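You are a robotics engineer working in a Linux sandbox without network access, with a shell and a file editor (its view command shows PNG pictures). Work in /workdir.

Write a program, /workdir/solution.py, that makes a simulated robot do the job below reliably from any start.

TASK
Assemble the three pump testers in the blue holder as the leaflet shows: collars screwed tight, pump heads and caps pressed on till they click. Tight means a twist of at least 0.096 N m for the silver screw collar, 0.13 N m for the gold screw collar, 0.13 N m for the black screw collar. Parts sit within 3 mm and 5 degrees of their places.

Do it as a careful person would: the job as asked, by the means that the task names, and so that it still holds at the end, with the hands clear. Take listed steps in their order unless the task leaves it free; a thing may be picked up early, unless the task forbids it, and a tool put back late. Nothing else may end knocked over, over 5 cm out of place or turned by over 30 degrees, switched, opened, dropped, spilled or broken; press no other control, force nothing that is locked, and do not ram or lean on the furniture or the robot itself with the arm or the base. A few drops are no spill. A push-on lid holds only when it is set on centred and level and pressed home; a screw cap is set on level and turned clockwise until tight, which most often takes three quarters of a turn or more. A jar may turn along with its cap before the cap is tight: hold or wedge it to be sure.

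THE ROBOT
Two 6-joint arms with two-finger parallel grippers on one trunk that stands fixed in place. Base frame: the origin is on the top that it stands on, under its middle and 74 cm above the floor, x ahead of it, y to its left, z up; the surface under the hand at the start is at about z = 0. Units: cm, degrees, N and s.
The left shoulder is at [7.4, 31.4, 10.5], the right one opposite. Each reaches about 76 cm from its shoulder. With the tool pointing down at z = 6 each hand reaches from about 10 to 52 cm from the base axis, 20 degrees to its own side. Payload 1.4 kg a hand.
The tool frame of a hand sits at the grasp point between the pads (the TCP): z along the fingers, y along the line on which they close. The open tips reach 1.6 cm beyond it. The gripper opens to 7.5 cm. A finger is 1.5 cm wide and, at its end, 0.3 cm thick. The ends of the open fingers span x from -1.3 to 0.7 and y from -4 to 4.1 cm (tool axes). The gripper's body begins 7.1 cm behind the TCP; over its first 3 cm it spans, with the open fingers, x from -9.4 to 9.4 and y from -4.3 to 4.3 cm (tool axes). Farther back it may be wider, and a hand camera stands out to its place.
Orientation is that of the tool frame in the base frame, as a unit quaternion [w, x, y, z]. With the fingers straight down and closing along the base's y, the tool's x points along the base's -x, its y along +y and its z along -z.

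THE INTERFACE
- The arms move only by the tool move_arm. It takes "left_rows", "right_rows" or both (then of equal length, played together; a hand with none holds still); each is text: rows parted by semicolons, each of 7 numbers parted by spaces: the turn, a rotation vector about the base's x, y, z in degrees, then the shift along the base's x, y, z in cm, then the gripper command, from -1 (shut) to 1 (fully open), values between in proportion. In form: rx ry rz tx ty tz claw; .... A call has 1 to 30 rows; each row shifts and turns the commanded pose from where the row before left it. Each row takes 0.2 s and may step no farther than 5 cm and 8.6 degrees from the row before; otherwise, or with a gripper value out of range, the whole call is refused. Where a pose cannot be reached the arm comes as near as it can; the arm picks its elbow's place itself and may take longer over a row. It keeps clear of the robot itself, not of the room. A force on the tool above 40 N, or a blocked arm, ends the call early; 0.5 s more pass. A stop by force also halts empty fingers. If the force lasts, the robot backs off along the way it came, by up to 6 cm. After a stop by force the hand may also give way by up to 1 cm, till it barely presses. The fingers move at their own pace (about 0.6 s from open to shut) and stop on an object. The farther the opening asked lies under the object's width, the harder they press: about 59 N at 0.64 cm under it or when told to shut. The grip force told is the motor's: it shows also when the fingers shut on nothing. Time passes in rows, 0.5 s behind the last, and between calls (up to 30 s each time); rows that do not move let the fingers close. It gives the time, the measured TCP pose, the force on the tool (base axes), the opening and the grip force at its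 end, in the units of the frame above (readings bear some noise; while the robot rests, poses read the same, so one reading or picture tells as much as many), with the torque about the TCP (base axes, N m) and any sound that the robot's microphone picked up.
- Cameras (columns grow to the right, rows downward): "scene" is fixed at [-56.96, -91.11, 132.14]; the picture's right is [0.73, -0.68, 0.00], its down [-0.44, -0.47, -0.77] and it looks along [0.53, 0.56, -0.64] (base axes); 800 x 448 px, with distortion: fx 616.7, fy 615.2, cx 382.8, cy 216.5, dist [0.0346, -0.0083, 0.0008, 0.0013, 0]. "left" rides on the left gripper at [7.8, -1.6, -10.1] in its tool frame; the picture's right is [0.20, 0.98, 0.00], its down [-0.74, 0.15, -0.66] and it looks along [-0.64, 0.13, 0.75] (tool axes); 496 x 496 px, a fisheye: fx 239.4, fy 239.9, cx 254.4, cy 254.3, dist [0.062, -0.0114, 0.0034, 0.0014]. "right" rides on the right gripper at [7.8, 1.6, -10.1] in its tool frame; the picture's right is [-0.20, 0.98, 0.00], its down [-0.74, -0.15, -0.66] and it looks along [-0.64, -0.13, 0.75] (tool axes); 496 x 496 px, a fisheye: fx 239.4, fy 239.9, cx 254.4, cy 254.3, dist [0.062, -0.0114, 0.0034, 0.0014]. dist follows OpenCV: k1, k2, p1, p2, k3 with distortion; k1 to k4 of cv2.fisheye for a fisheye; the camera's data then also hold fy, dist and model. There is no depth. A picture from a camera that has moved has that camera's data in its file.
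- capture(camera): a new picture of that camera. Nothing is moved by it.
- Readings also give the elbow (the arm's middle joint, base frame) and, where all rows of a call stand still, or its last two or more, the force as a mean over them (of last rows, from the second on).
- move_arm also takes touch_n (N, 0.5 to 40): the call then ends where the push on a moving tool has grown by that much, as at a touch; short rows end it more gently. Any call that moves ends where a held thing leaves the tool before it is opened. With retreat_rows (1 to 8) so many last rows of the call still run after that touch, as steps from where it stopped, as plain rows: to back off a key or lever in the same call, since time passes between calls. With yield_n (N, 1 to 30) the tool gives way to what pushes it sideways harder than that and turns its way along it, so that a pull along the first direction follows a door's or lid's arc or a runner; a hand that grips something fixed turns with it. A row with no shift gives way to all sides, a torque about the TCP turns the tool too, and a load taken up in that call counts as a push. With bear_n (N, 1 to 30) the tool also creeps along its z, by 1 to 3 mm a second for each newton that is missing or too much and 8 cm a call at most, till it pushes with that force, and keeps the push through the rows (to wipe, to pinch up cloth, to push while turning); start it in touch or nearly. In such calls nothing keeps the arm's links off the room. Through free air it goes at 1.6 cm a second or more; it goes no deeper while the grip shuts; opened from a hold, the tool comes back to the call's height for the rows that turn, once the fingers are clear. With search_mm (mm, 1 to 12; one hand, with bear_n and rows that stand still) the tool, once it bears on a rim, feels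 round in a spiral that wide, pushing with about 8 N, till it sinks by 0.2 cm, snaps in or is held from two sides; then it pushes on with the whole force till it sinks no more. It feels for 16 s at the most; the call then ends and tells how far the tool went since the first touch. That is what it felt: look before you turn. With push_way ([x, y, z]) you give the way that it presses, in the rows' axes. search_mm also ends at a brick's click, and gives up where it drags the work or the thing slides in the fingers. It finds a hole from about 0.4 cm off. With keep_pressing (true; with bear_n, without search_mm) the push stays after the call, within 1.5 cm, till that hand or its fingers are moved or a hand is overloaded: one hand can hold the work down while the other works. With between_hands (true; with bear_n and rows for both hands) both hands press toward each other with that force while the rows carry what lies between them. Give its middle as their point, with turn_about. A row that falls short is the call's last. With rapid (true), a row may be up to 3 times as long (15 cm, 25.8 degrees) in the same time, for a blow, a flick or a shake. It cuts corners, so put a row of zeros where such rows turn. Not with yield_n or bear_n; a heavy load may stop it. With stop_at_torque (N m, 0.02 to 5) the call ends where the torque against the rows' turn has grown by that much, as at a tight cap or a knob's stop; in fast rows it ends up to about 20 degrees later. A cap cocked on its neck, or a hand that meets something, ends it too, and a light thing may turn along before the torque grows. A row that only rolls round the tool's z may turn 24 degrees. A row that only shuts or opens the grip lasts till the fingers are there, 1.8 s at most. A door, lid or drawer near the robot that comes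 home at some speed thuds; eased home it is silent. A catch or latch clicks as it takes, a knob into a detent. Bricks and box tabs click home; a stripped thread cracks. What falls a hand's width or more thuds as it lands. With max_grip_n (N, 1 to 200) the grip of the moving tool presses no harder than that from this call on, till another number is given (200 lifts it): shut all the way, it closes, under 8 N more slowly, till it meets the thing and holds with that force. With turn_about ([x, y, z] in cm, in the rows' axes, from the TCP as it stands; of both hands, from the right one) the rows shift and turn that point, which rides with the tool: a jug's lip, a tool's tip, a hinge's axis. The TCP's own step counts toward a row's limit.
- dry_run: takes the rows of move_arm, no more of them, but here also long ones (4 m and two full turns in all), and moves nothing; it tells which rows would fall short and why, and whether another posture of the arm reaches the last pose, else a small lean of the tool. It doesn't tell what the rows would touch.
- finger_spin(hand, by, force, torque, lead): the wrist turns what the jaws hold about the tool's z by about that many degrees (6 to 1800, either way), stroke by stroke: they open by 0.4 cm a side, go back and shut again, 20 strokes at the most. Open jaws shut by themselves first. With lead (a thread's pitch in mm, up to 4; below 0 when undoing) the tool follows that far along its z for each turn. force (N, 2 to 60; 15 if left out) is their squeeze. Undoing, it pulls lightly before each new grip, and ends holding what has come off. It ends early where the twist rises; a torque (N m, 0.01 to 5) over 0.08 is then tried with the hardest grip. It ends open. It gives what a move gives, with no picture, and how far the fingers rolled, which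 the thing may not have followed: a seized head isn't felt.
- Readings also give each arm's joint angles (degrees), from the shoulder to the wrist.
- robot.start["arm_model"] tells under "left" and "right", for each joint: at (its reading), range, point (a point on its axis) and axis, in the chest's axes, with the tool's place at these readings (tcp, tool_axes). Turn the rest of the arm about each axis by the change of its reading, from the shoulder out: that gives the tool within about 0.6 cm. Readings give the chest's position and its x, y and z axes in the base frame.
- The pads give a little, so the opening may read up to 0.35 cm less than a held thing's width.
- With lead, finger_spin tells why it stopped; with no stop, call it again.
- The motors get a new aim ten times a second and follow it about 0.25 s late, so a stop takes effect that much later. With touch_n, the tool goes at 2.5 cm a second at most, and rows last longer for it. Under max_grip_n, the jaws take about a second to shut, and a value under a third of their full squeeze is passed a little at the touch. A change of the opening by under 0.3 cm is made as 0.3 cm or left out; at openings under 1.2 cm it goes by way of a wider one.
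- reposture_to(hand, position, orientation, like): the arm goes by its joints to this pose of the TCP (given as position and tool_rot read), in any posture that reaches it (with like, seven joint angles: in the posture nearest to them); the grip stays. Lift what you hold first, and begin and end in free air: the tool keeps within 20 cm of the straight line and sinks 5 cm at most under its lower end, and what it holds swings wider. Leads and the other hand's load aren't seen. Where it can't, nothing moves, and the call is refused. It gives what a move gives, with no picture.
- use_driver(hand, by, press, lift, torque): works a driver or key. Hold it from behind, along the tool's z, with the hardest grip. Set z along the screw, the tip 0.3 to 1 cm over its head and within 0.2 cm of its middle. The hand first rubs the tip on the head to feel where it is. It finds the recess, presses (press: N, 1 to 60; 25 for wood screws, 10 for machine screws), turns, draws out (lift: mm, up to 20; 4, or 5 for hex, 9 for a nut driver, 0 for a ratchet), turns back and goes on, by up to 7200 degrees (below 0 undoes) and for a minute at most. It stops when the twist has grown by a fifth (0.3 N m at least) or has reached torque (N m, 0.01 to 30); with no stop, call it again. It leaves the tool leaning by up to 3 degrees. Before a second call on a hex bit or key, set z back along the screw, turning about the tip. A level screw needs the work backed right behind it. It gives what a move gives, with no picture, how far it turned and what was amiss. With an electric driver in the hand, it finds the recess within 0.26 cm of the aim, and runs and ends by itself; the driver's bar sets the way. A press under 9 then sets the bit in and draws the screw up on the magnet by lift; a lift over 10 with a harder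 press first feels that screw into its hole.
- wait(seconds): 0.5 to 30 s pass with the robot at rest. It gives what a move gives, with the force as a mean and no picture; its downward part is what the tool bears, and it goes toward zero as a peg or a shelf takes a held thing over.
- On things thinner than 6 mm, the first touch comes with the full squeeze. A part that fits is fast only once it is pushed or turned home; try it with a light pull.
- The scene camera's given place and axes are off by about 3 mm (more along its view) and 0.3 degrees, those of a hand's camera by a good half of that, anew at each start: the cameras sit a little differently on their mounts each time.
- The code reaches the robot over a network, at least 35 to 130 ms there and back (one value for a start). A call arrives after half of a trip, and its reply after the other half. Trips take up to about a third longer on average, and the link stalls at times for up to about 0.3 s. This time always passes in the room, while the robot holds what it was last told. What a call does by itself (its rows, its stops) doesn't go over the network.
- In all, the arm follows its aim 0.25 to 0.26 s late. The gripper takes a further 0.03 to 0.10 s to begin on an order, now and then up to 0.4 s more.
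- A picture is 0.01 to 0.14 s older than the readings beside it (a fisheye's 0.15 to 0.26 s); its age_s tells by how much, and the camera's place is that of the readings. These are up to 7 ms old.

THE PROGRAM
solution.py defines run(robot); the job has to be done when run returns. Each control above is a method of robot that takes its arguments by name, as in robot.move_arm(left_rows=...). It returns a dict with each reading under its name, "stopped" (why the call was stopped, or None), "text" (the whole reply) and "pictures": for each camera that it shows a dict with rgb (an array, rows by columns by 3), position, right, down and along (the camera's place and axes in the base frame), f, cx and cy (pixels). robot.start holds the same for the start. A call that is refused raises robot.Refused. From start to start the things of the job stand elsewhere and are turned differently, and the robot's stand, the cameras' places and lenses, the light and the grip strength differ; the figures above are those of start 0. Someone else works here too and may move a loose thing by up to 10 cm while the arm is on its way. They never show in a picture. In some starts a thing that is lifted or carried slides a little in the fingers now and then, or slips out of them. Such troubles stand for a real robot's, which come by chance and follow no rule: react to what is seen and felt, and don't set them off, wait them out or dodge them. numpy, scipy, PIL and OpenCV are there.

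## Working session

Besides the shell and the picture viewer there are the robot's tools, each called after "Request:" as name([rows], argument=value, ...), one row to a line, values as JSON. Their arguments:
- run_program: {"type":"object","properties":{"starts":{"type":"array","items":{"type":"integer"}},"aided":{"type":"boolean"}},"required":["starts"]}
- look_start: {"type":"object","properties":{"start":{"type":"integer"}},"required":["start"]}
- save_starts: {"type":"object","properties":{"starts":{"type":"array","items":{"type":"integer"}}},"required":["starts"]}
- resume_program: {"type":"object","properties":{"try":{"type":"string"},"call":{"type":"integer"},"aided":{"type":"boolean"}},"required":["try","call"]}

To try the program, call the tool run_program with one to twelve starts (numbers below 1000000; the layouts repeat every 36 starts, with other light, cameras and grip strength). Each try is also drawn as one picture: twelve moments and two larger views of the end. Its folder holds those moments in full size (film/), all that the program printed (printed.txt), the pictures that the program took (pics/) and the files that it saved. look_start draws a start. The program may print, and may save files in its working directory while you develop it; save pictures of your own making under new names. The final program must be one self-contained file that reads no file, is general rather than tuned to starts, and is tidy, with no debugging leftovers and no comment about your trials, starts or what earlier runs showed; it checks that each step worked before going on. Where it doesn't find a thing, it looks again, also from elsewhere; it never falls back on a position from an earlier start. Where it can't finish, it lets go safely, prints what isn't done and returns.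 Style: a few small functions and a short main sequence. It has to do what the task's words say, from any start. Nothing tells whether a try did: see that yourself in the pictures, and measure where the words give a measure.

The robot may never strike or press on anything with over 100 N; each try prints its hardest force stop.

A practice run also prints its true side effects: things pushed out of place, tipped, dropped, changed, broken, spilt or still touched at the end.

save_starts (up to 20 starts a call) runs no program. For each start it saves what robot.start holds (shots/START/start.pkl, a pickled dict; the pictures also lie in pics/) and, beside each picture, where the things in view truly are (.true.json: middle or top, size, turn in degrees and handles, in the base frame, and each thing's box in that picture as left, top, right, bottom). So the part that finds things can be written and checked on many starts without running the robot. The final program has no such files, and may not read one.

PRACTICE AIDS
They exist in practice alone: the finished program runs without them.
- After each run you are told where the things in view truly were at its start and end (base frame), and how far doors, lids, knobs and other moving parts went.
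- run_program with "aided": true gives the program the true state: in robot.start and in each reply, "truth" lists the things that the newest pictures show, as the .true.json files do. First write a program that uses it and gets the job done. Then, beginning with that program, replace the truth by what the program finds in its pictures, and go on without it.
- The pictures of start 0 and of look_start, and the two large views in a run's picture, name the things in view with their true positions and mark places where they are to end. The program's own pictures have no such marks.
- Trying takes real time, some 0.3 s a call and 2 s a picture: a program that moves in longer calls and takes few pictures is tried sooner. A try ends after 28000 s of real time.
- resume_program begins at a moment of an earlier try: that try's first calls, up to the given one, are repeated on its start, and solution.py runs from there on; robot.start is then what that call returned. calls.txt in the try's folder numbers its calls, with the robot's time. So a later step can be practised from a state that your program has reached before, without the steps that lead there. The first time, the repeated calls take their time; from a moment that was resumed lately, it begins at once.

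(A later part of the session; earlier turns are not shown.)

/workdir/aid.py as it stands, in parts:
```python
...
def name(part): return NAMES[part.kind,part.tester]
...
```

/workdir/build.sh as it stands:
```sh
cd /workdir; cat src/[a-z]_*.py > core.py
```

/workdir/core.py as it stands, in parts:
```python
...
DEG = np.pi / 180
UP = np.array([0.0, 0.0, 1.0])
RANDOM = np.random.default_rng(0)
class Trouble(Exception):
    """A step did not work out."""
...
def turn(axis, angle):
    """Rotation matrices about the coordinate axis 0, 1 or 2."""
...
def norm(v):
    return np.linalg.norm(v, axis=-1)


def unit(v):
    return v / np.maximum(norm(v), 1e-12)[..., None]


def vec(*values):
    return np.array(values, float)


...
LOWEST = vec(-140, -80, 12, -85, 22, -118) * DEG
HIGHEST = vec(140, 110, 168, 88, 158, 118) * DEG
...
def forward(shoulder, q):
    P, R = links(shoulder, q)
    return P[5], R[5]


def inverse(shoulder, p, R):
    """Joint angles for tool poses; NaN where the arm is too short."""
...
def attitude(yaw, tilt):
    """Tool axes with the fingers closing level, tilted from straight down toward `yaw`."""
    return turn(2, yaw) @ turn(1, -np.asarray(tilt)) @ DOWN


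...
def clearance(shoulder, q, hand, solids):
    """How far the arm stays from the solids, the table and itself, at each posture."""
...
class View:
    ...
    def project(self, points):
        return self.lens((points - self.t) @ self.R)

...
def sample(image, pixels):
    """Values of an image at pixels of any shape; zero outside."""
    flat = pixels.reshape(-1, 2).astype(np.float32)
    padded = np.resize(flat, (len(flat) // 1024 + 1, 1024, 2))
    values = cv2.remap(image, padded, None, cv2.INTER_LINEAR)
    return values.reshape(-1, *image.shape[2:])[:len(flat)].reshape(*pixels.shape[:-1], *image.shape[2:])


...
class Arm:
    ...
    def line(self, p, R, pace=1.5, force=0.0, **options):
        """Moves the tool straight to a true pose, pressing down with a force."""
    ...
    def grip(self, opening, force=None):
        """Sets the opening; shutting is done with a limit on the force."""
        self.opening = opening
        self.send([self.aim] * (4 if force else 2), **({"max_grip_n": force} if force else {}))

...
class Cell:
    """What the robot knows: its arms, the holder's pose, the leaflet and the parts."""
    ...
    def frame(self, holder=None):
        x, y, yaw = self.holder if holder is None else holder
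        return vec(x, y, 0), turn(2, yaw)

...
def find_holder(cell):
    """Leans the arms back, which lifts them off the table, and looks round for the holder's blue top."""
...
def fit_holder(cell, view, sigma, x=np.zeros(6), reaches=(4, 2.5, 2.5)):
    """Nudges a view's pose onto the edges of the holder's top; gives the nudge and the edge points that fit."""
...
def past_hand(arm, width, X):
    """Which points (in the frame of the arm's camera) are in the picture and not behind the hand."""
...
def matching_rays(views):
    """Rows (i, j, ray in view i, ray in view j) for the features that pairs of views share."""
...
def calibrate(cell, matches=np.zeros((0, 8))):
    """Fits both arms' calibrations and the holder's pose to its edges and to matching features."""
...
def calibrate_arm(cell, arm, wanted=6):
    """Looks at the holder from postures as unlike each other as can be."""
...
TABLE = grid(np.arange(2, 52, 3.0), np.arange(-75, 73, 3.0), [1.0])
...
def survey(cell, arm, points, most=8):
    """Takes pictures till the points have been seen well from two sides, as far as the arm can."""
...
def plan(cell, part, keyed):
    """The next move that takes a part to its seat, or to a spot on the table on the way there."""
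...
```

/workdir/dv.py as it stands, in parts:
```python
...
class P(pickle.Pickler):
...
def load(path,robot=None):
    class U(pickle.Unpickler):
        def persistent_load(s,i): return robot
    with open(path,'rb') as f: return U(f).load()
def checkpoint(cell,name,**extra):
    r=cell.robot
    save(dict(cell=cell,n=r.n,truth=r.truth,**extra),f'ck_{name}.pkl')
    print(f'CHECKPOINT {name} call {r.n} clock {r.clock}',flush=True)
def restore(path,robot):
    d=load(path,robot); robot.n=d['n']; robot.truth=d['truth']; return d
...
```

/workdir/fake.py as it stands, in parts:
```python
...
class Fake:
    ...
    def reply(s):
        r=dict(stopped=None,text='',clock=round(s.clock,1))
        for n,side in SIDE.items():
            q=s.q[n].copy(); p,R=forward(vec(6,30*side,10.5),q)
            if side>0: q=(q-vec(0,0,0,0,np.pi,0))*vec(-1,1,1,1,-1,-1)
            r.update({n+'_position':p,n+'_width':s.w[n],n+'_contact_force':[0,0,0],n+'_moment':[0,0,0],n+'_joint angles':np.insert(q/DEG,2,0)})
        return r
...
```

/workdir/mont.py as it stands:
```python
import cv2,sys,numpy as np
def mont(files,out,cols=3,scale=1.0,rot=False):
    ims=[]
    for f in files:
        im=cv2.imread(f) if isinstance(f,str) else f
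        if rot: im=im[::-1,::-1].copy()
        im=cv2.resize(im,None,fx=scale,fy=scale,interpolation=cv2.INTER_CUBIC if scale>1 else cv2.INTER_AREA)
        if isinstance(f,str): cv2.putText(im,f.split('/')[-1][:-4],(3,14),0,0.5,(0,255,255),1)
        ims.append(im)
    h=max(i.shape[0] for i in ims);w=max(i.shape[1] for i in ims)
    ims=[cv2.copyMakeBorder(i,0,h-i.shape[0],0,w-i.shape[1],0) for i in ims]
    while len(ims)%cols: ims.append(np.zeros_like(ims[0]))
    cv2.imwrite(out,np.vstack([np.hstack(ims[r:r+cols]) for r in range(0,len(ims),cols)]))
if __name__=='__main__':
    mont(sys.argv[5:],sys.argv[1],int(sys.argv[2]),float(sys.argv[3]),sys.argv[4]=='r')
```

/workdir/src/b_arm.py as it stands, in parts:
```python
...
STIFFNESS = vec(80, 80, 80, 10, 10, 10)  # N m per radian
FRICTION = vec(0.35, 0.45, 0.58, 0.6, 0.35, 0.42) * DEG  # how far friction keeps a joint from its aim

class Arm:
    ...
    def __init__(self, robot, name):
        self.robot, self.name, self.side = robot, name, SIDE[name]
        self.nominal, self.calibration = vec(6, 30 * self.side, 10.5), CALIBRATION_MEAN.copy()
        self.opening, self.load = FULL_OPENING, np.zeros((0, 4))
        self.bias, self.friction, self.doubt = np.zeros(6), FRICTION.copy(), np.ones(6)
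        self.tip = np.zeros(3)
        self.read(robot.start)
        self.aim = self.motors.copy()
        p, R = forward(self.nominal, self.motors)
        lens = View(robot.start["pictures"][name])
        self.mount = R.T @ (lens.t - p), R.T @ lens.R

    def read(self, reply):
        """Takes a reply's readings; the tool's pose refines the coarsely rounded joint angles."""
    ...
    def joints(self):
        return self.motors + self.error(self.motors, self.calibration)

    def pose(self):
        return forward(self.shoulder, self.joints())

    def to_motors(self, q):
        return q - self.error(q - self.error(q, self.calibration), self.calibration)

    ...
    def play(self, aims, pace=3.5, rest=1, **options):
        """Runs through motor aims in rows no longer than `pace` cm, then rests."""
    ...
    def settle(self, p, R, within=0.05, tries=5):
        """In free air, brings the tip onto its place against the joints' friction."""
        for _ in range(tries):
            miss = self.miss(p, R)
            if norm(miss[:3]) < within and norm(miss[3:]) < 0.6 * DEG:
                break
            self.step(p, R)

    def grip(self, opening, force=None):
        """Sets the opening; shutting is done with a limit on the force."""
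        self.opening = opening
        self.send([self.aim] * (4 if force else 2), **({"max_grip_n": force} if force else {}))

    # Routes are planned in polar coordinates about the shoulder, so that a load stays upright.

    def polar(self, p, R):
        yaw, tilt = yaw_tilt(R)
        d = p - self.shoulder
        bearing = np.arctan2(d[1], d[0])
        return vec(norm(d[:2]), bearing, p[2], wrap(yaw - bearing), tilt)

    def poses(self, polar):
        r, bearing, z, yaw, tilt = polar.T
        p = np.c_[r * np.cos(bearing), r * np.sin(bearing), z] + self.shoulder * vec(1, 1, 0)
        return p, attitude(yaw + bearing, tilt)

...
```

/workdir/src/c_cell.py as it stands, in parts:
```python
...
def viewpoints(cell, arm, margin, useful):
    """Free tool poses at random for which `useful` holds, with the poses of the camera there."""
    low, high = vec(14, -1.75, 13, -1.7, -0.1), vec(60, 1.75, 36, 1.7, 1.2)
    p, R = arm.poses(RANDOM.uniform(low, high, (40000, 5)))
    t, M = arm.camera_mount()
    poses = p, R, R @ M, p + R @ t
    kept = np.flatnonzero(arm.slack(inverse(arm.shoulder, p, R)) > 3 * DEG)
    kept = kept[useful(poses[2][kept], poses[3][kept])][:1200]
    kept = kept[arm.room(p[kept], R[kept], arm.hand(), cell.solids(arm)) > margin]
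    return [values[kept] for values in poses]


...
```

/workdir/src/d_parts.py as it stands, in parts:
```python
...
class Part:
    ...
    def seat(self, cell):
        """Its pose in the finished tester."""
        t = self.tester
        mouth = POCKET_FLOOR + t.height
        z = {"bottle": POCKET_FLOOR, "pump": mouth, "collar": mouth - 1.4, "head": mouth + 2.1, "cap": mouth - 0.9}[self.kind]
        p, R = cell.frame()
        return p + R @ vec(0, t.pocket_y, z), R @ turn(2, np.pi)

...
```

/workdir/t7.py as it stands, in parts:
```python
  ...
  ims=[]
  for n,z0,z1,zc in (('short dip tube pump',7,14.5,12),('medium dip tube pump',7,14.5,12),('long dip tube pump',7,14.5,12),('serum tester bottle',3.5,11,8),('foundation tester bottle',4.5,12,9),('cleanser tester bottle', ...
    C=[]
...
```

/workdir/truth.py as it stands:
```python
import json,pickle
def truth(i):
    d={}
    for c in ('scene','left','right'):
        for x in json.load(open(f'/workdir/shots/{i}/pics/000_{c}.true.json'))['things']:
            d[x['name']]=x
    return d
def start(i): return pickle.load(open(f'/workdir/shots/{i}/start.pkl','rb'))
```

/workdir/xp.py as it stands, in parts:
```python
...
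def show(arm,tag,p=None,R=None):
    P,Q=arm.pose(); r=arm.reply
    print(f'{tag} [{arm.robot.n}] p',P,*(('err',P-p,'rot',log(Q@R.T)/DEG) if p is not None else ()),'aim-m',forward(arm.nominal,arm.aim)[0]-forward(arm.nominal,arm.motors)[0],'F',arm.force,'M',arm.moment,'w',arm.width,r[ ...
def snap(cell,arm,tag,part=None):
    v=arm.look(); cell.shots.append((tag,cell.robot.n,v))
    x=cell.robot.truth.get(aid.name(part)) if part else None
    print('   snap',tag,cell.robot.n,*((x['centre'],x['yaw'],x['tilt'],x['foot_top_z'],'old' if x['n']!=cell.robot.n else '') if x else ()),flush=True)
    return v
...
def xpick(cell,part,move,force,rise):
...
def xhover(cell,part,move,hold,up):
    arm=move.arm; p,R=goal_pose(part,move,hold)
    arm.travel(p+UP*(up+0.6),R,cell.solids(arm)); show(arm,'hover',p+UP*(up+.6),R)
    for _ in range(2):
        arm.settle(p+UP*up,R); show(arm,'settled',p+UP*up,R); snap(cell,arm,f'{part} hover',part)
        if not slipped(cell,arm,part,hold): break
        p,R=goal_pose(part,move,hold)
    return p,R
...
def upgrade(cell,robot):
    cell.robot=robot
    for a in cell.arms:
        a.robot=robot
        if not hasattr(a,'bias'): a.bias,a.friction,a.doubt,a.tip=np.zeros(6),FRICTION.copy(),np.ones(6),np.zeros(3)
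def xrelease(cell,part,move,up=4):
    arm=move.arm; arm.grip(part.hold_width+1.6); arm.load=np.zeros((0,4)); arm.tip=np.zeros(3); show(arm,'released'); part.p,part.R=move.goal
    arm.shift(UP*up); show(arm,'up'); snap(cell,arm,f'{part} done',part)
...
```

```bash
cd /workdir && python3 - <<'EOF'
s=open('src/b_arm.py').read()
i=s.index("    # Routes are planned in polar")
s=s[:i]+'''    def waypoints(self, ends):
        """Postures above two postures and, at random, above the way between them."""
        share = np.r_[[0, 1] * 3, RANDOM.uniform(0, 1, 400)][:, None]
        p, R = forward(self.shoulder, ends[0] + share * (ends[1] - ends[0]))
        p[:6, 2] += (3, 3, 6, 6, 10, 10)
        p[6:] += np.c_[RANDOM.normal(0, 7, (400, 2)), RANDOM.uniform(0, 1, 400) * np.maximum(32 - p[6:, 2], 3)]
        R[6:] = turn(2, RANDOM.normal(0, 0.4, 400)) @ R[6:]
        q = inverse(self.shoulder, p, R)
        q = q[np.isfinite(q).all(1)]
        return np.clip(q, LOWEST + 8 * DEG, HIGHEST - 8 * DEG)

    def route(self, goal, solids, margin):
        """True postures along a free way to a posture, from a lazily checked road map; or None."""
        ends, hand = np.array([self.joints(), goal]), self.hand()
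        at_ends = clearance(self.shoulder, ends, hand, solids)

        def free(q):
            need = np.min([at_ends[e] - 0.3 + 0.25 * norm((q - ends[e]) * LEVERS) for e in (0, 1)], 0)
            level = True if self.upright is None else forward(self.shoulder, q)[1][:, 2] @ self.upright > 0.9
            return level & (clearance(self.shoulder, q, hand, solids) >= np.clip(need, 0, margin))

        nodes = self.waypoints(ends)
        nodes = np.vstack([ends, nodes[free(nodes)][:80]])
        length, legs = norm((nodes[:, None] - nodes) * LEVERS), {}
        for _ in range(300):
            before = dijkstra(length + 4 * (length > 0), indices=1, return_predecessors=True)[1]
            if before[0] < 0:
                return None
            way = [0]
            while way[-1] != 1:
                way.append(before[way[-1]])
            for i, j in zip(way, way[1:]):
                if (i, j) not in legs:
                    steps = np.linspace(nodes[i], nodes[j], int(length[i, j] / 1.2) + 3)[1:]
                    if not free(steps[:-1]).all():
                        length[i, j] = length[j, i] = 0
                        break
                    legs[i, j] = steps
            else:
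                return np.vstack([legs[leg] for leg in zip(way, way[1:])])
        return None

    def travel(self, p, R, solids):
        for margin in (2.2, 1.3, 0.7):
            path = self.route(inverse(self.shoulder, p, R), solids, margin)
            if path is not None:
                self.doubt[:] = 1
                if self.play(np.clip(self.to_motors(path) + self.bias, LOWEST, HIGHEST), 3.5 if margin > 2 else 2):
                    raise Trouble(f"the {self.name} arm was stopped on its way: {self.reply['stopped']}")
                return
        raise Trouble(f"no free way for the {self.name} arm")
'''
s=s.replace("FRICTION = vec(","LEVERS = vec(36, 34, 30, 20, 20, 13)  # about how many cm the hand moves per radian\nFRICTION = vec(")
s=s.replace("        self.tip = np.zeros(3)\n","        self.tip, self.upright = np.zeros(3), None\n")
open('src/b_arm.py','w').write(s)
s=open('src/c_cell.py').read()
s=s.replace('''    low, high = vec(14, -1.75, 13, -1.7, -0.1), vec(60, 1.75, 36, 1.7, 1.2)
    p, R = arm.poses(RANDOM.uniform(low, high, (40000, 5)))
''','''    r, bearing, z, yaw, tilt = RANDOM.uniform((14, -1.75, 13, -1.7, -0.1), (60, 1.75, 36, 1.7, 1.2), (40000, 5)).T
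    p = np.c_[r * np.cos(bearing), r * np.sin(bearing), z] + arm.shoulder * vec(1, 1, 0)
    R = attitude(bearing + yaw, tilt)
''')
open('src/c_cell.py','w').write(s)
s=open('xp.py').read()
s=s.replace("        a.robot=robot\n","        a.robot=robot; a.upright=getattr(a,'upright',None)\n")
open('xp.py','w').write(s)
s=open('src/d_parts.py').read()
s=s.replace('"collar": mouth - 1.4, "head": mouth + 2.1','"collar": mouth - 1.3, "head": mouth + 1.8')
open('src/d_parts.py','w').write(s)
EOF
sh build.sh; cat > solution.py <<'EOF'
import sys;sys.path.insert(0,'/workdir')
from xp import *
@guard
def run(robot):
    d=dv.restore('/workdir/runs/013_start8/ck_head.pkl',robot); cell=d['cell']; cell.shots=[]; upgrade(cell,robot)
    cell.parts[11].p[2]=13.0
    part=cell.parts[14]
    move=plan(cell,part,False); arm=move.arm; print(part,arm.name,move.pitch/DEG,move.spin/DEG,move.goal_spin/DEG,move.score,move.goal[0])
    hold=xpick(cell,part,move,15,4)
    p,R=xhover(cell,part,move,hold,5.5)
    x=robot.truth[aid.name(part)]['centre']; y=robot.truth['black screw collar']['centre']; P,Q=arm.pose()
    p[:2]=P[:2]+np.subtract(y,x)[:2]; arm.settle(p+UP*4.8,R); snap(cell,arm,'aligned',part)
    steps(arm,p,R,(4,3.2,2.5,2.0,1.6,1.2,0.9,0.6,0.3,0,-0.3),4)
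    snap(cell,arm,f'{part} on',part)
    dv.checkpoint(cell,'capon',move=move,p=p,R=R,hold=hold)
    xrelease(cell,part,move,4)
    dv.checkpoint(cell,'capfree',move=move,p=p,R=R,hold=hold)
EOF
```

```text
(no output)
```

Request:
resume_program(try="013_start8", call=788, aided=true)

```text
start 8: the program ran to its end; ended at 945 s after 50 calls; force stops 0; side effects: none; picture: runs/014_start8/film.png
truly, at the start (base frame, cm): serum tester bottle middle [23.7, -30.2, 4.1], turned 106.0 degrees; short dip tube pump middle [38.0, 23.0, 8.5], turned -90.0 degrees; foundation tester bottle middle [24.4, -15.4, 4.6], turned 154.0 degrees; medium dip tube pump middle [38.0, 35.0, 8.0], turned -90.0 degrees; cleanser tester bottle middle [16.4, -46.8, 5.3], turned 94.0 degrees; long dip tube pump middle [38.0, 29.0, 7.3], turned -90.0 degrees; silver screw collar middle [19.0, -36.6, 0.9], turned 144.0 degrees; silver pump head middle [13.8, 33.4, 0.8], turned 65.0 degrees; silver rimmed cap middle [21.6, 14.8, 1.4], turned -132.0 degrees; gold screw collar middle [40.0, -10.9, 0.9], turned 102.0 degrees; gold pump head middle [13.1, 21.5, 0.8], turned 108.0 degrees; gold rimmed cap middle [14.9, 0.9, 1.6], turned -13.0 degrees; black screw collar middle [15.9, -11.7, 0.9], turned -18.0 degrees; black pump head middle [23.4, 32.3, 0.8], turned -111.0 degrees; black rimmed cap middle [31.9, -39.1, 1.8], turned 144.0 degrees; tester leaflet middle [54.1, -23.4, 13.3], turned -90.0 degrees
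truly, at the end (base frame, cm): serum tester bottle middle [31.6, 6.4, 4.7], turned 90.0 degrees; short dip tube pump middle [31.7, 6.4, 6.5], turned 169.0 degrees; foundation tester bottle middle [31.5, -2.1, 5.2], turned 90.0 degrees; medium dip tube pump middle [31.5, -2.0, 7.0], turned -169.0 degrees; cleanser tester bottle middle [31.7, -10.5, 5.9], turned 90.0 degrees; silver screw collar middle [31.8, 6.4, 9.6], turned -62.0 degrees; silver pump head middle [13.8, 33.4, 0.8], turned 65.0 degrees; silver rimmed cap middle [21.6, 14.8, 1.4], turned -132.0 degrees; gold screw collar middle [31.4, -1.9, 10.6], turned 42.0 degrees; gold pump head middle [13.1, 21.5, 0.8], turned 108.0 degrees; gold rimmed cap middle [14.9, 0.9, 1.6], turned -13.0 degrees; black screw collar middle [31.7, -10.5, 10.8], turned -39.0 degrees; black pump head middle [31.7, -10.5, 13.8], turned 2.0 degrees; black rimmed cap middle [31.7, -10.6, 12.9], turned 167.0 degrees; tester leaflet middle [54.1, -23.4, 13.3], turned -90.0 degrees; carton leaflet middle [50.6, 21.0, 13.3], turned 90.0 degrees
1.16 -10.23  18.35] err [ 0.1  -0.03  0.06] rot [ 0.61 -0.36 -0.09] aim-m [ 0.07 -0.17 -0.58] F [ 0.2 -0.8  1.6] M [-0.01  0.01  0.  ] w 3.25 12.7
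z3.20 tipmiss [-0.07 -0.14 -0.02] [823] p [ 31.12 -10.05  17.51] err [0.06 0.15 0.02] rot [-0.08 -0.14  0.06] aim-m [-0.02 -0.18 -0.38] F [-0.1 -0.4  0.8] M [-0.05  0.    0.  ] w 3.36 19.4
z2.50 tipmiss [-0.07 -0.12  0.1 ] [824] p [ 31.13 -10.06  16.7 ] err [ 0.07  0.13 -0.1 ] rot [-0.24 -0.07  0.03] aim-m [-0.03 -0.18 -0.25] F [-0.7  0.   1.6] M [-0.08 -0.02 -0.03] w 3.43 16.9
z2.00 tipmiss [-0.08 -0.16 -0.2 ] [825] p [ 31.13 -10.06  16.49] err [0.07 0.14 0.19] rot [ 0.29 -0.25 -0.02] aim-m [-0.06 -0.27 -0.2 ] F [-0.5  0.6  2. ] M [-0.07  0.    0.  ] w 3.43 17.3
z1.60 tipmiss [-0.01 -0.19  0.03] [826] p [ 31.06 -10.01  15.86] err [-0.    0.18 -0.03] rot [ 0.05 -0.17  0.11] aim-m [ 0.03 -0.25 -0.32] F [-0.2 -0.6  2.5] M [-0.09  0.02  0.04] w 3.43 16.8
z1.20 tipmiss [-0.04  0.01  0.27] [827] p [ 31.1  -10.2   15.23] err [ 0.03 -0.01 -0.27] rot [ 0.05 -0.15 -0.29] aim-m [ 0.15 -0.25 -0.07] F [-0.7 -1.1  0.1] M [-0.03  0.01  0.04] w 3.43 17.1
z0.90 tipmiss [-0.01 -0.16 -0.02] [828] p [ 31.05 -10.05  15.21] err [-0.02  0.15  0.01] rot [ 0.21 -0.4   0.04] aim-m [ 0.04 -0.24  0.  ] F [0.1 1.5 1. ] M [-0.03  0.03  0.02] w 3.43 17.4
z0.60 tipmiss [-0.13 -0.07 -0.29] [829] p [ 31.15 -10.14  15.18] err [0.08 0.06 0.28] rot [ 0.13 -0.62 -0.06] aim-m [ 0.07 -0.28 -0.59] F [-1.9  1.1  3.6] M [-0.04  0.08 -0.01] w 3.43 16.9
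z0.30 tipmiss [-0.04 -0.2  -0.1 ] [830] p [31.08 -9.98 14.69] err [0.02 0.21 0.1 ] rot [-0.24 -0.28  0.07] aim-m [-0.02 -0.26 -0.58] F [-0.1 -0.5  1.7] M [-0.07 -0.08  0.02] w 3.43 16.9
z0.00 tipmiss [-0.09 -0.02 -0.08] [831] p [ 31.11 -10.2   14.37] err [ 0.05 -0.    0.07] rot [ 0.36 -0.58 -0.23] aim-m [ 0.08 -0.3  -0.2 ] F [-2.5  3.8  1.1] M [-0.08 -0.02 -0.04] w 3.43 16.8
z-0.30 tipmiss [-0.04 -0.11 -0.27] [832] p [ 31.06 -10.09  14.25] err [-0.    0.11  0.26] rot [ 0.05 -0.59  0.15] aim-m [ 0.01 -0.13 -0.74] F [-2.1 -1.1  5.1] M [-0.09  0.15  0.03] w 3.43 17.2
   snap cleanser cap on 834 [31.6, -10.5, 13.0] 165.0 2 [10.4, 15.5] 
CHECKPOINT capon call 834 clock 940.7
released [835] p [ 31.05 -10.12  14.1 ] aim-m [ 0.02 -0.09 -0.59] F [-1.2 -0.7  1.5] M [-0.06 -0.07 -0.03] w 5.11 0.1
up [836] p [ 31.11 -10.14  17.91] aim-m [ 0.03 -0.25  0.6 ] F [ 0.4 -0.2 -1.7] M [ 0.04 -0.01  0.  ] w 5.11 0.0
   snap cleanser cap done 838 [31.7, -10.6, 12.9] 167.0 0 [10.4, 15.4] 
CHECKPOINT capfree call 838 clock 944.8
```

```bash
cd /workdir && cat runs/014_start8/printed.txt | sed -e 's/ M \[[^]]*\]//; s/ p \[[^]]*\]//; s/  */ /g' | cut -c1-190 | head -22; python3 mont.py v/m.png 4 0.8 r runs/014_start8/pics/*.png
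```

```text
cleanser cap right -59.99999999999999 180.0 345.0 0.9999999999999999 [ 31.59 -10.5 10.3 ]
hover [791] err [0.09 0.04 0.5 ] rot [-0.05 -0.68 -0.24] aim-m [-0.04 -0.19 -0.4 ] F [-0.5 -0.8 2.2] w 5.11 0.0
settled [796] err [-0.04 -0.02 0.06] rot [-0.01 -0.2 -0.33] aim-m [ 0.22 -0.17 0.29] F [ 1.9 -0.1 0.7] w 5.11 0.0
 snap cleanser cap over 798 [31.9, -39.1, 1.8] 144.0 90 [0.0, 3.5] 
down [799] err [ 0.02 0.03 -0.07] rot [-0.2 -0.53 0.12] aim-m [-0.05 -0.1 -0.28] F [-0.9 0.5 2.1] w 5.11 0.0
settled [800] err [-0.02 -0.01 -0.02] rot [-0.07 -0.07 -0.28] aim-m [ 0.11 -0.3 0.02] F [-3.6 0.5 -0.5] w 5.11 0.1
 snap cleanser cap at 802 [31.9, -39.1, 1.8] 144.0 90 [0.0, 3.5] 
gripped [803] err [ 0.02 -0.07 -0.09] rot [-0.12 -0. -0.46] aim-m [ 0.07 -0.24 0.08] F [-0.5 -0.1 -0.7] w 3.25 13.5
 snap cleanser cap gripped 805 [31.8, -39.1, 1.8] -33.0 90 [0.0, 3.5] 
lifted [806] err [-0.13 0.11 -0.27] rot [ 0.06 -0.19 -0.05] aim-m [ 0.18 -0.34 0.55] F [-1.1 -0.4 -1.9] w 3.25 12.7
 snap cleanser cap lifted 808 [31.6, -39.1, 5.5] -124.0 90 [3.7, 7.2] 
 believed [ 31.73 -39.05 5.49] truth-believed [-0.13 -0.05 0.01]
hover [809] err [ 0.27 0.09 -0.09] rot [ 1.62 0.21 -0.86] aim-m [-0.11 -0.25 -0.03] F [ 0. -0.6 1. ] w 3.25 12.3
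settled [814] err [-0.06 -0.08 0.07] rot [ 0.12 -0.17 -0.3 ] aim-m [ 0.19 -0.07 0.39] F [ 1.4 -1.6 -0.9] w 3.25 12.6
 snap cleanser cap hover 816 [31.4, -10.7, 18.6] 165.0 2 [16.0, 21.1] 
 believed [ 31.54 -10.56 18.37] truth-believed [-0.14 -0.14 0.23]
 snap aligned 821 [31.5, -10.4, 17.8] 165.0 2 [15.2, 20.3] 
z4.00 tipmiss [-0.12 -0.01 -0.06] [822] err [ 0.1 -0.03 0.06] rot [ 0.61 -0.36 -0.09] aim-m [ 0.07 -0.17 -0.58] F [ 0.2 -0.8 1.6] w 3.25 12.7
z3.20 tipmiss [-0.07 -0.14 -0.02] [823] err [0.06 0.15 0.02] rot [-0.08 -0.14 0.06] aim-m [-0.02 -0.18 -0.38] F [-0.1 -0.4 0.8] w 3.36 19.4
z2.50 tipmiss [-0.07 -0.12 0.1 ] [824] err [ 0.07 0.13 -0.1 ] rot [-0.24 -0.07 0.03] aim-m [-0.03 -0.18 -0.25] F [-0.7 0. 1.6] w 3.43 16.9
z2.00 tipmiss [-0.08 -0.16 -0.2 ] [825] err [0.07 0.14 0.19] rot [ 0.29 -0.25 -0.02] aim-m [-0.06 -0.27 -0.2 ] F [-0.5 0.6 2. ] w 3.43 17.3
z1.60 tipmiss [-0.01 -0.19 0.03] [826] err [-0. 0.18 -0.03] rot [ 0.05 -0.17 0.11] aim-m [ 0.03 -0.25 -0.32] F [-0.2 -0.6 2.5] w 3.43 16.8
```

View /workdir/v/m.png

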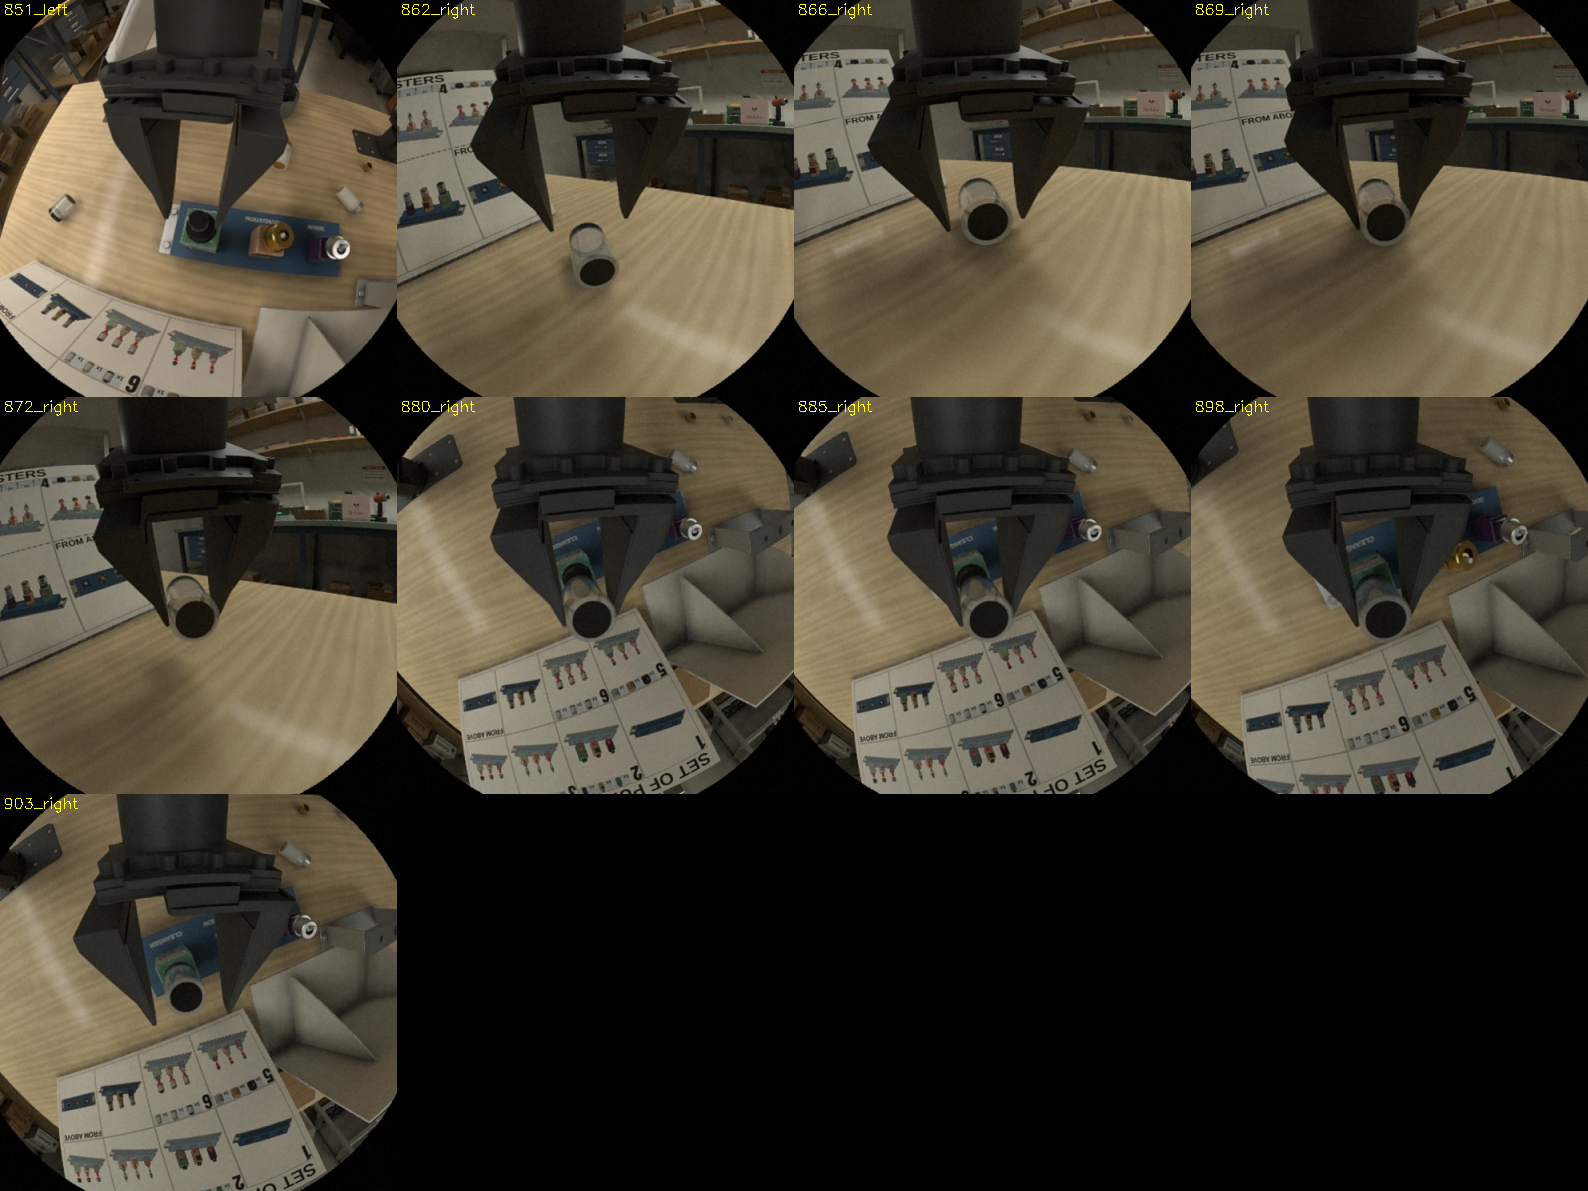

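```bash
cd /workdir && cat > solution.py <<'EOF'
import sys;sys.path.insert(0,'/workdir')
from xp import *
@guard
def run(robot):
    d=dv.restore('/workdir/runs/014_start8/ck_capon.pkl',robot); cell=d['cell']; cell.shots=[]; upgrade(cell,robot)
    part=cell.parts[14]; move,p,R=d['move'],d['p'],d['R']; arm=move.arm
    arm.grip(0,35); show(arm,'grip')
    for f in (4,8,12,16,20,24,28,32):
        P,Q=arm.pose(); arm.line(vec(*p[:2],P[2]),R,force=f); show(arm,f'f{f}',p,R); t=arm.reply['text']; snap(cell,arm,f'f{f}',part)
        if 'heard' in t: break
    for f in (f/2,0):
        P,Q=arm.pose(); arm.line(P,Q,force=f); show(arm,f'f{f}',p,R)
    xrelease(cell,part,move,4)
EOF
```

```text
(no output)
```

Request:
resume_program(try="014_start8", call=834, aided=true)

```text
start 8: the program ran to its end; ended at 964 s after 25 calls; force stops 0; side effects: none; picture: runs/015_start8/film.png
truly, at the start (base frame, cm): serum tester bottle middle [23.7, -30.2, 4.1], turned 106.0 degrees; short dip tube pump middle [38.0, 23.0, 8.5], turned -90.0 degrees; foundation tester bottle middle [24.4, -15.4, 4.6], turned 154.0 degrees; medium dip tube pump middle [38.0, 35.0, 8.0], turned -90.0 degrees; cleanser tester bottle middle [16.4, -46.8, 5.3], turned 94.0 degrees; long dip tube pump middle [38.0, 29.0, 7.3], turned -90.0 degrees; silver screw collar middle [19.0, -36.6, 0.9], turned 144.0 degrees; silver pump head middle [13.8, 33.4, 0.8], turned 65.0 degrees; silver rimmed cap middle [21.6, 14.8, 1.4], turned -132.0 degrees; gold screw collar middle [40.0, -10.9, 0.9], turned 102.0 degrees; gold pump head middle [13.1, 21.5, 0.8], turned 108.0 degrees; gold rimmed cap middle [14.9, 0.9, 1.6], turned -13.0 degrees; black screw collar middle [15.9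, -11.7, 0.9], turned -18.0 degrees; black pump head middle [23.4, 32.3, 0.8], turned -111.0 degrees; black rimmed cap middle [31.9, -39.1, 1.8], turned 144.0 degrees; tester leaflet middle [54.1, -23.4, 13.3], turned -90.0 degrees
truly, at the end (base frame, cm): serum tester bottle middle [31.6, 6.4, 4.7], turned 90.0 degrees; short dip tube pump middle [31.7, 6.4, 6.5], turned 169.0 degrees; foundation tester bottle middle [31.5, -2.1, 5.2], turned 90.0 degrees; medium dip tube pump middle [31.5, -2.0, 7.0], turned -169.0 degrees; cleanser tester bottle middle [31.7, -10.6, 5.9], turned 90.0 degrees; silver screw collar middle [31.8, 6.4, 9.6], turned -62.0 degrees; silver pump head middle [13.8, 33.4, 0.8], turned 65.0 degrees; silver rimmed cap middle [21.6, 14.8, 1.4], turned -132.0 degrees; gold screw collar middle [31.4, -1.9, 10.6], turned 42.0 degrees; gold pump head middle [13.1, 21.5, 0.8], turned 108.0 degrees; gold rimmed cap middle [14.9, 0.9, 1.6], turned -13.0 degrees; black screw collar middle [31.7, -10.6, 10.8], turned -39.0 degrees; black pump head middle [31.7, -10.6, 13.8], turned 2.0 degrees; black rimmed cap middle [31.7, -10.6, 12.8], turned 165.0 degrees; tester leaflet middle [54.1, -23.4, 13.3], turned -90.0 degrees; carton leaflet middle [50.6, 21.0, 13.3], turned 90.0 degrees
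grip [835] p [ 31.07 -10.09  14.25] aim-m [-0.   -0.12 -0.74] F [-1.5 -0.4  4.3] M [-0.04  0.16 -0.02] w 3.43 34.3
f4 [836] p [ 31.14 -10.15  14.15] err [ 0.08  0.05 -0.14] rot [0.17 0.3  0.14] aim-m [-0.39 -0.49 -1.38] F [ 0.1 -0.3  2. ] M [-0.01 -0.04  0.02] w 3.43 33.8
   snap f4 838 [31.6, -10.5, 12.9] 165.0 1 [10.4, 15.5] 
f8 [839] p [ 30.95 -10.06  13.91] err [-0.11  0.14 -0.39] rot [0.64 0.57 0.2 ] aim-m [-0.84 -0.86 -3.19] F [-0.1 -1.4  6.7] M [0.13 0.08 0.01] w 3.43 33.8
   snap f8 841 [31.6, -10.6, 12.9] 165.0 1 [10.4, 15.5] 
f12 [842] p [ 31.06 -10.02  13.78] err [-0.    0.18 -0.52] rot [0.38 0.33 0.34] aim-m [-1.33 -1.07 -5.1 ] F [-1.8 -2.5 13.2] M [0.03 0.14 0.01] w 3.43 33.8
   snap f12 844 [31.7, -10.5, 12.9] 165.0 2 [10.3, 15.5] 
f16 [845] p [ 30.94 -10.03  13.6 ] err [-0.12  0.16 -0.69] rot [ 1.06  0.15 -0.02] aim-m [-2.11 -1.95 -6.62] F [-1.8  1.6 16.3] M [ 0.1   0.02 -0.01] w 3.43 33.7
   snap f16 847 [31.6, -10.6, 12.9] 164.0 2 [10.3, 15.5] 
f20 [848] p [30.92 -9.97 13.43] err [-0.14  0.22 -0.87] rot [0.26 0.38 0.42] aim-m [-2.79 -2.1  -8.11] F [-1.2  0.5 19.9] M [ 0.07 -0.03 -0.05] w 3.43 33.6
   snap f20 850 [31.6, -10.6, 12.9] 165.0 2 [10.3, 15.4] 
  [851 955.5s] {} heard: snap | stopped: None
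f24 [851] p [30.89 -9.99 12.95] err [-0.17  0.2  -1.34] rot [0.14 0.75 0.27] aim-m [-3.59 -2.35 -9.22] F [-1.5  1.  24.4] M [-0.09  0.12 -0.04] w 3.43 34.2
   snap f24 853 [31.6, -10.6, 12.8] 164.0 1 [10.3, 15.3] 
f12.0 [854] p [31.02 -9.95 13.66] err [-0.04  0.25 -0.63] rot [ 0.47 -0.31  0.09] aim-m [-1.66 -0.87 -5.64] F [-2.   2.5 16.3] M [-0.01  0.15 -0.06] w 3.43 33.2
f0 [855] p [ 31.09 -10.12  14.13] err [ 0.03  0.07 -0.17] rot [-0.21 -1.22 -0.44] aim-m [ 0.04  0.01 -0.4 ] F [-1.7  2.3  1.4] M [-0.04  0.   -0.05] w 3.43 33.0
released [856] p [ 31.11 -10.08  14.1 ] aim-m [ 0.02 -0.04 -0.38] F [-0.9  1.6 -0.8] M [ 0.03 -0.09 -0.05] w 5.11 0.0
up [857] p [ 31.21 -10.19  17.96] aim-m [-0.01 -0.16  0.55] F [-0.7 -0.7 -2.9] M [ 0.06  0.01 -0.01] w 5.11 0.2
   snap cleanser cap done 859 [31.7, -10.6, 12.8] 165.0 0 [10.3, 15.3]
```

```bash
cd /workdir && cat runs/015_start8/printed.txt | sed -e 's/ M \[[^]]*\]//; s/ p \[[^]]*\]//; s/  */ /g' | cut -c1-190 | head -12; python3 - <<'EOF'
import pickle
L=pickle.load(open('/workdir/runs/015_start8/log.pkl','rb'))
print([l['r']['text'] for l in L if 'heard' in l['r'].get('text','')][:1]); print(L[0]['r'].keys())
EOF
```

```text
grip [835] aim-m [-0. -0.12 -0.74] F [-1.5 -0.4 4.3] w 3.43 34.3
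f4 [836] err [ 0.08 0.05 -0.14] rot [0.17 0.3 0.14] aim-m [-0.39 -0.49 -1.38] F [ 0.1 -0.3 2. ] w 3.43 33.8
 snap f4 838 [31.6, -10.5, 12.9] 165.0 1 [10.4, 15.5] 
f8 [839] err [-0.11 0.14 -0.39] rot [0.64 0.57 0.2 ] aim-m [-0.84 -0.86 -3.19] F [-0.1 -1.4 6.7] w 3.43 33.8
 snap f8 841 [31.6, -10.6, 12.9] 165.0 1 [10.4, 15.5] 
f12 [842] err [-0. 0.18 -0.52] rot [0.38 0.33 0.34] aim-m [-1.33 -1.07 -5.1 ] F [-1.8 -2.5 13.2] w 3.43 33.8
 snap f12 844 [31.7, -10.5, 12.9] 165.0 2 [10.3, 15.5] 
f16 [845] err [-0.12 0.16 -0.69] rot [ 1.06 0.15 -0.02] aim-m [-2.11 -1.95 -6.62] F [-1.8 1.6 16.3] w 3.43 33.7
 snap f16 847 [31.6, -10.6, 12.9] 164.0 2 [10.3, 15.5] 
f20 [848] err [-0.14 0.22 -0.87] rot [0.26 0.38 0.42] aim-m [-2.79 -2.1 -8.11] F [-1.2 0.5 19.9] w 3.43 33.6
 snap f20 850 [31.6, -10.6, 12.9] 165.0 2 [10.3, 15.4] 
 [851 955.5s] {} heard: snap | stopped: None
["clock: 955.5\nleft_position: [18.75, 48.56, 22.44]\nleft_tool_rot: [0.369, -0.41, 0.809, 0.202]\nleft_contact_force: [0.7, -0.5, 0.6]\nleft_moment: [-0.05, 0.05, -0.01]\nleft_width: 3.39\nleft_finger_force: 0.1\nleft_joint angles: [-54.9, -41.8, 0.0, 119.3, 52.8, 90.5, -1.4]\nleft_elbow: [-2.99, 17.21, 30.18]\nright_position: [29.44, -9.49, 12.94]\nright_tool_rot: [0.033, 0.866, -0.129, 0.481]\nright_contact_force: [-1.5, 1.0, 24.4]\nright_moment: [-0.09, 0.12, -0.04]\nright_width: 3.43\nright_finger_force: 34.2\nright_joint angles: [72.9, 0.2, 0.0, 130.5, 41.9, 147.4, -94.2]\nright_elbow: [6.6, -27.99, 36.92]\nright joints allow a turn about the tool's z of: [230.0, -20.0]\nchest position: [-0.0, 0.01, 10.49]\nchest axes: [[1.0, 0.0, 0.0002], [0.0, 1.0, -0.0001], [-0.0002, 0.0001, 1.0]]\nheard: snap"]
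dict_keys(['stopped', 'text', 'clock', 'left_position', 'left_tool_rot', 'left_contact_force', 'left_mean force', 'left_moment', 'left_width', 'left_finger_force', 'left_joint angles', 'left_elbow', 'right_position', 'right_tool_rot', 'right_contact_force', 'right_mean force', 'right_moment', 'right_width', 'right_finger_force', 'right_joint angles', 'right_elbow', "right joints allow a turn about the tool's z of", 'chest position', 'chest axes', 'truth'])
```

```bash
cd /workdir && cat > w2.py <<'EOF'
from xp import *
from mont import mont
import glob
best=[]
views=[]
for f in ['runs/009_start8/ck_pump1.pkl','runs/010_start8/ck_collars_on.pkl','runs/014_start8/ck_capfree.pkl','runs/013_start8/ck_head.pkl']:
    c=dv.load(f)['cell']; views+=[s[2] for s in c.shots]
views+=dv.load('cell8r.pkl').views
p,R=c.frame(c.leaflet)
def plane(us,vs): 
    U,V=np.meshgrid(us,vs); return (np.stack([V*np.sin(30*DEG),-U,V*np.cos(30*DEG)+0.2],-1))@R.T+p
ims=[]
for (u0,u1,v0,v1) in [(-10.5,0,0,14),(0,10.5,0,14),(10.5,21,0,14)]:
    P=plane(np.arange(u0,u1,0.025),np.arange(v1,v0,-0.025)); mid=P[P.shape[0]//2,P.shape[1]//2]
    def sc(v):
        cs=np.array([P[0,0],P[0,-1],P[-1,0],P[-1,-1],mid]); ok=past_hand(v.arm,v.width,(cs-v.t)@v.R).sum()
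        n=R@vec(-np.cos(30*DEG),0,0.5)
        return ok*10+100*(unit(v.t-mid)@n)**.5/norm(v.t-mid) if unit(v.t-mid)@n>0 else 0
    vs=sorted(views,key=sc,reverse=True)[:2]
    for v in vs: ims.append(np.uint8(np.clip(sample(v.rgb,v.project(P))*1.4,0,255))[...,::-1].copy())
mont([ims[i] for i in (0,2,4,1,3,5)],'v/m.png',3)
EOF
python3 w2.py
```

```text
(no output)
```

View /workdir/v/m.png

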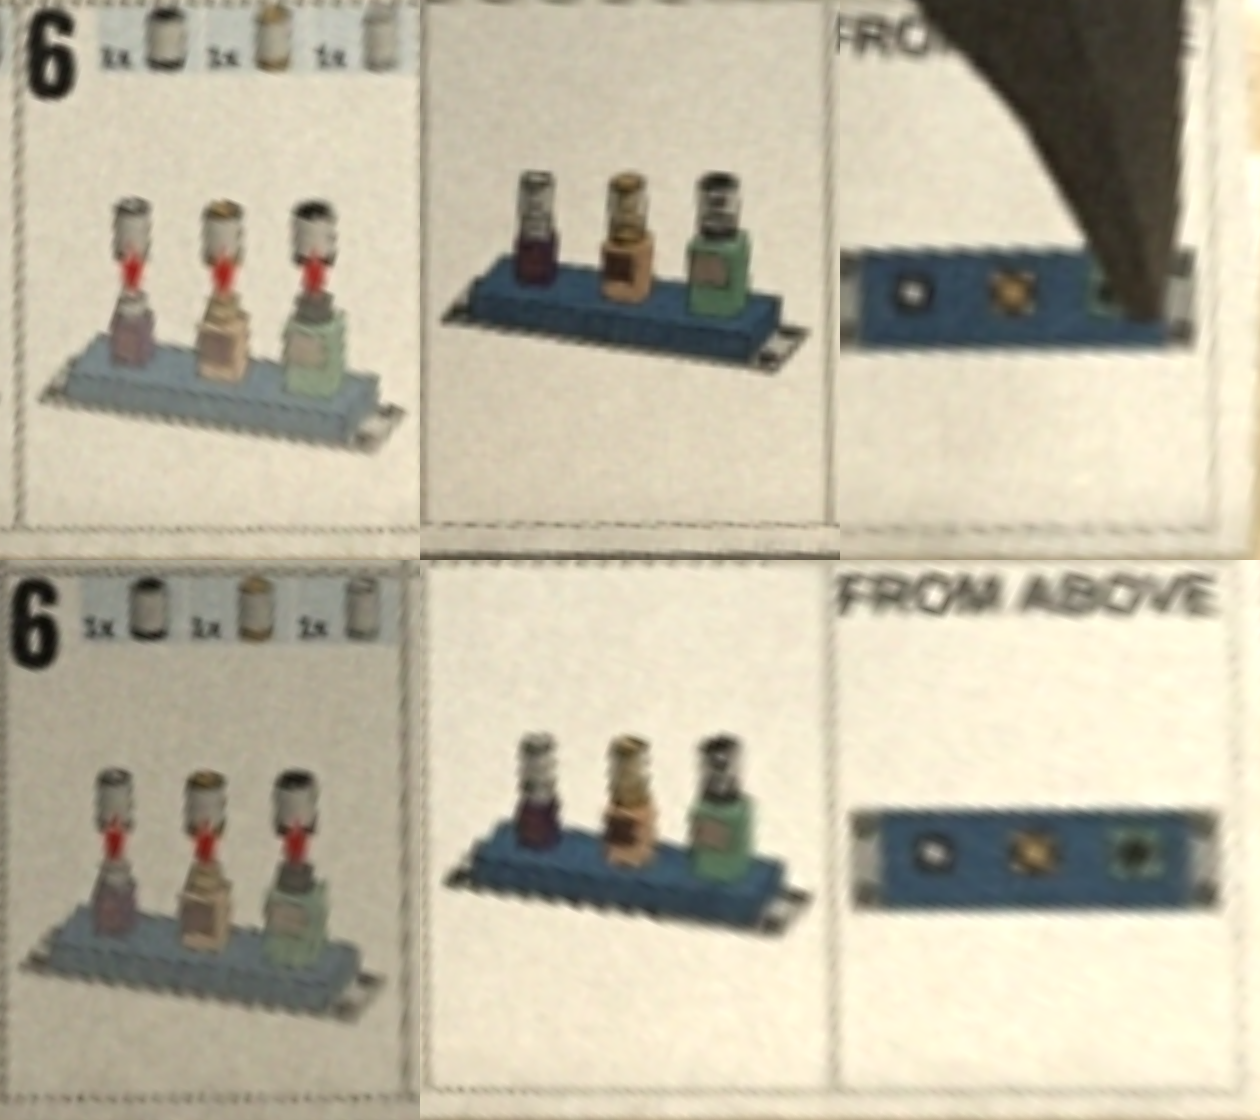

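```bash
cd /workdir && cat > solution.py <<'EOF'
import sys;sys.path.insert(0,'/workdir')
from xp import *
import time
@guard
def run(robot):
    t0=time.process_time()
    cell=Cell(robot); find_holder(cell); print('rough',cell.holder,robot.clock)
    for arm in cell.arms:
        calibrate_arm(cell,arm); print(arm.name,cell.holder,[len(v.edges) for v in cell.views],robot.clock)
        survey(cell,arm,TABLE[TABLE[:,1]*arm.side>-4])
    for v in cell.views:
        e=fit_holder(cell,v,np.repeat([0.5*DEG,0.3],3))[1]; v.edges=e if len(e)>100 else []
    calibrate(cell,matching_rays(cell.views))
    print('done',cell.holder,len(cell.views),robot.clock,'cpu',time.process_time()-t0)
    dv.checkpoint(cell,'survey')
EOF
```

```text
(no output)
```

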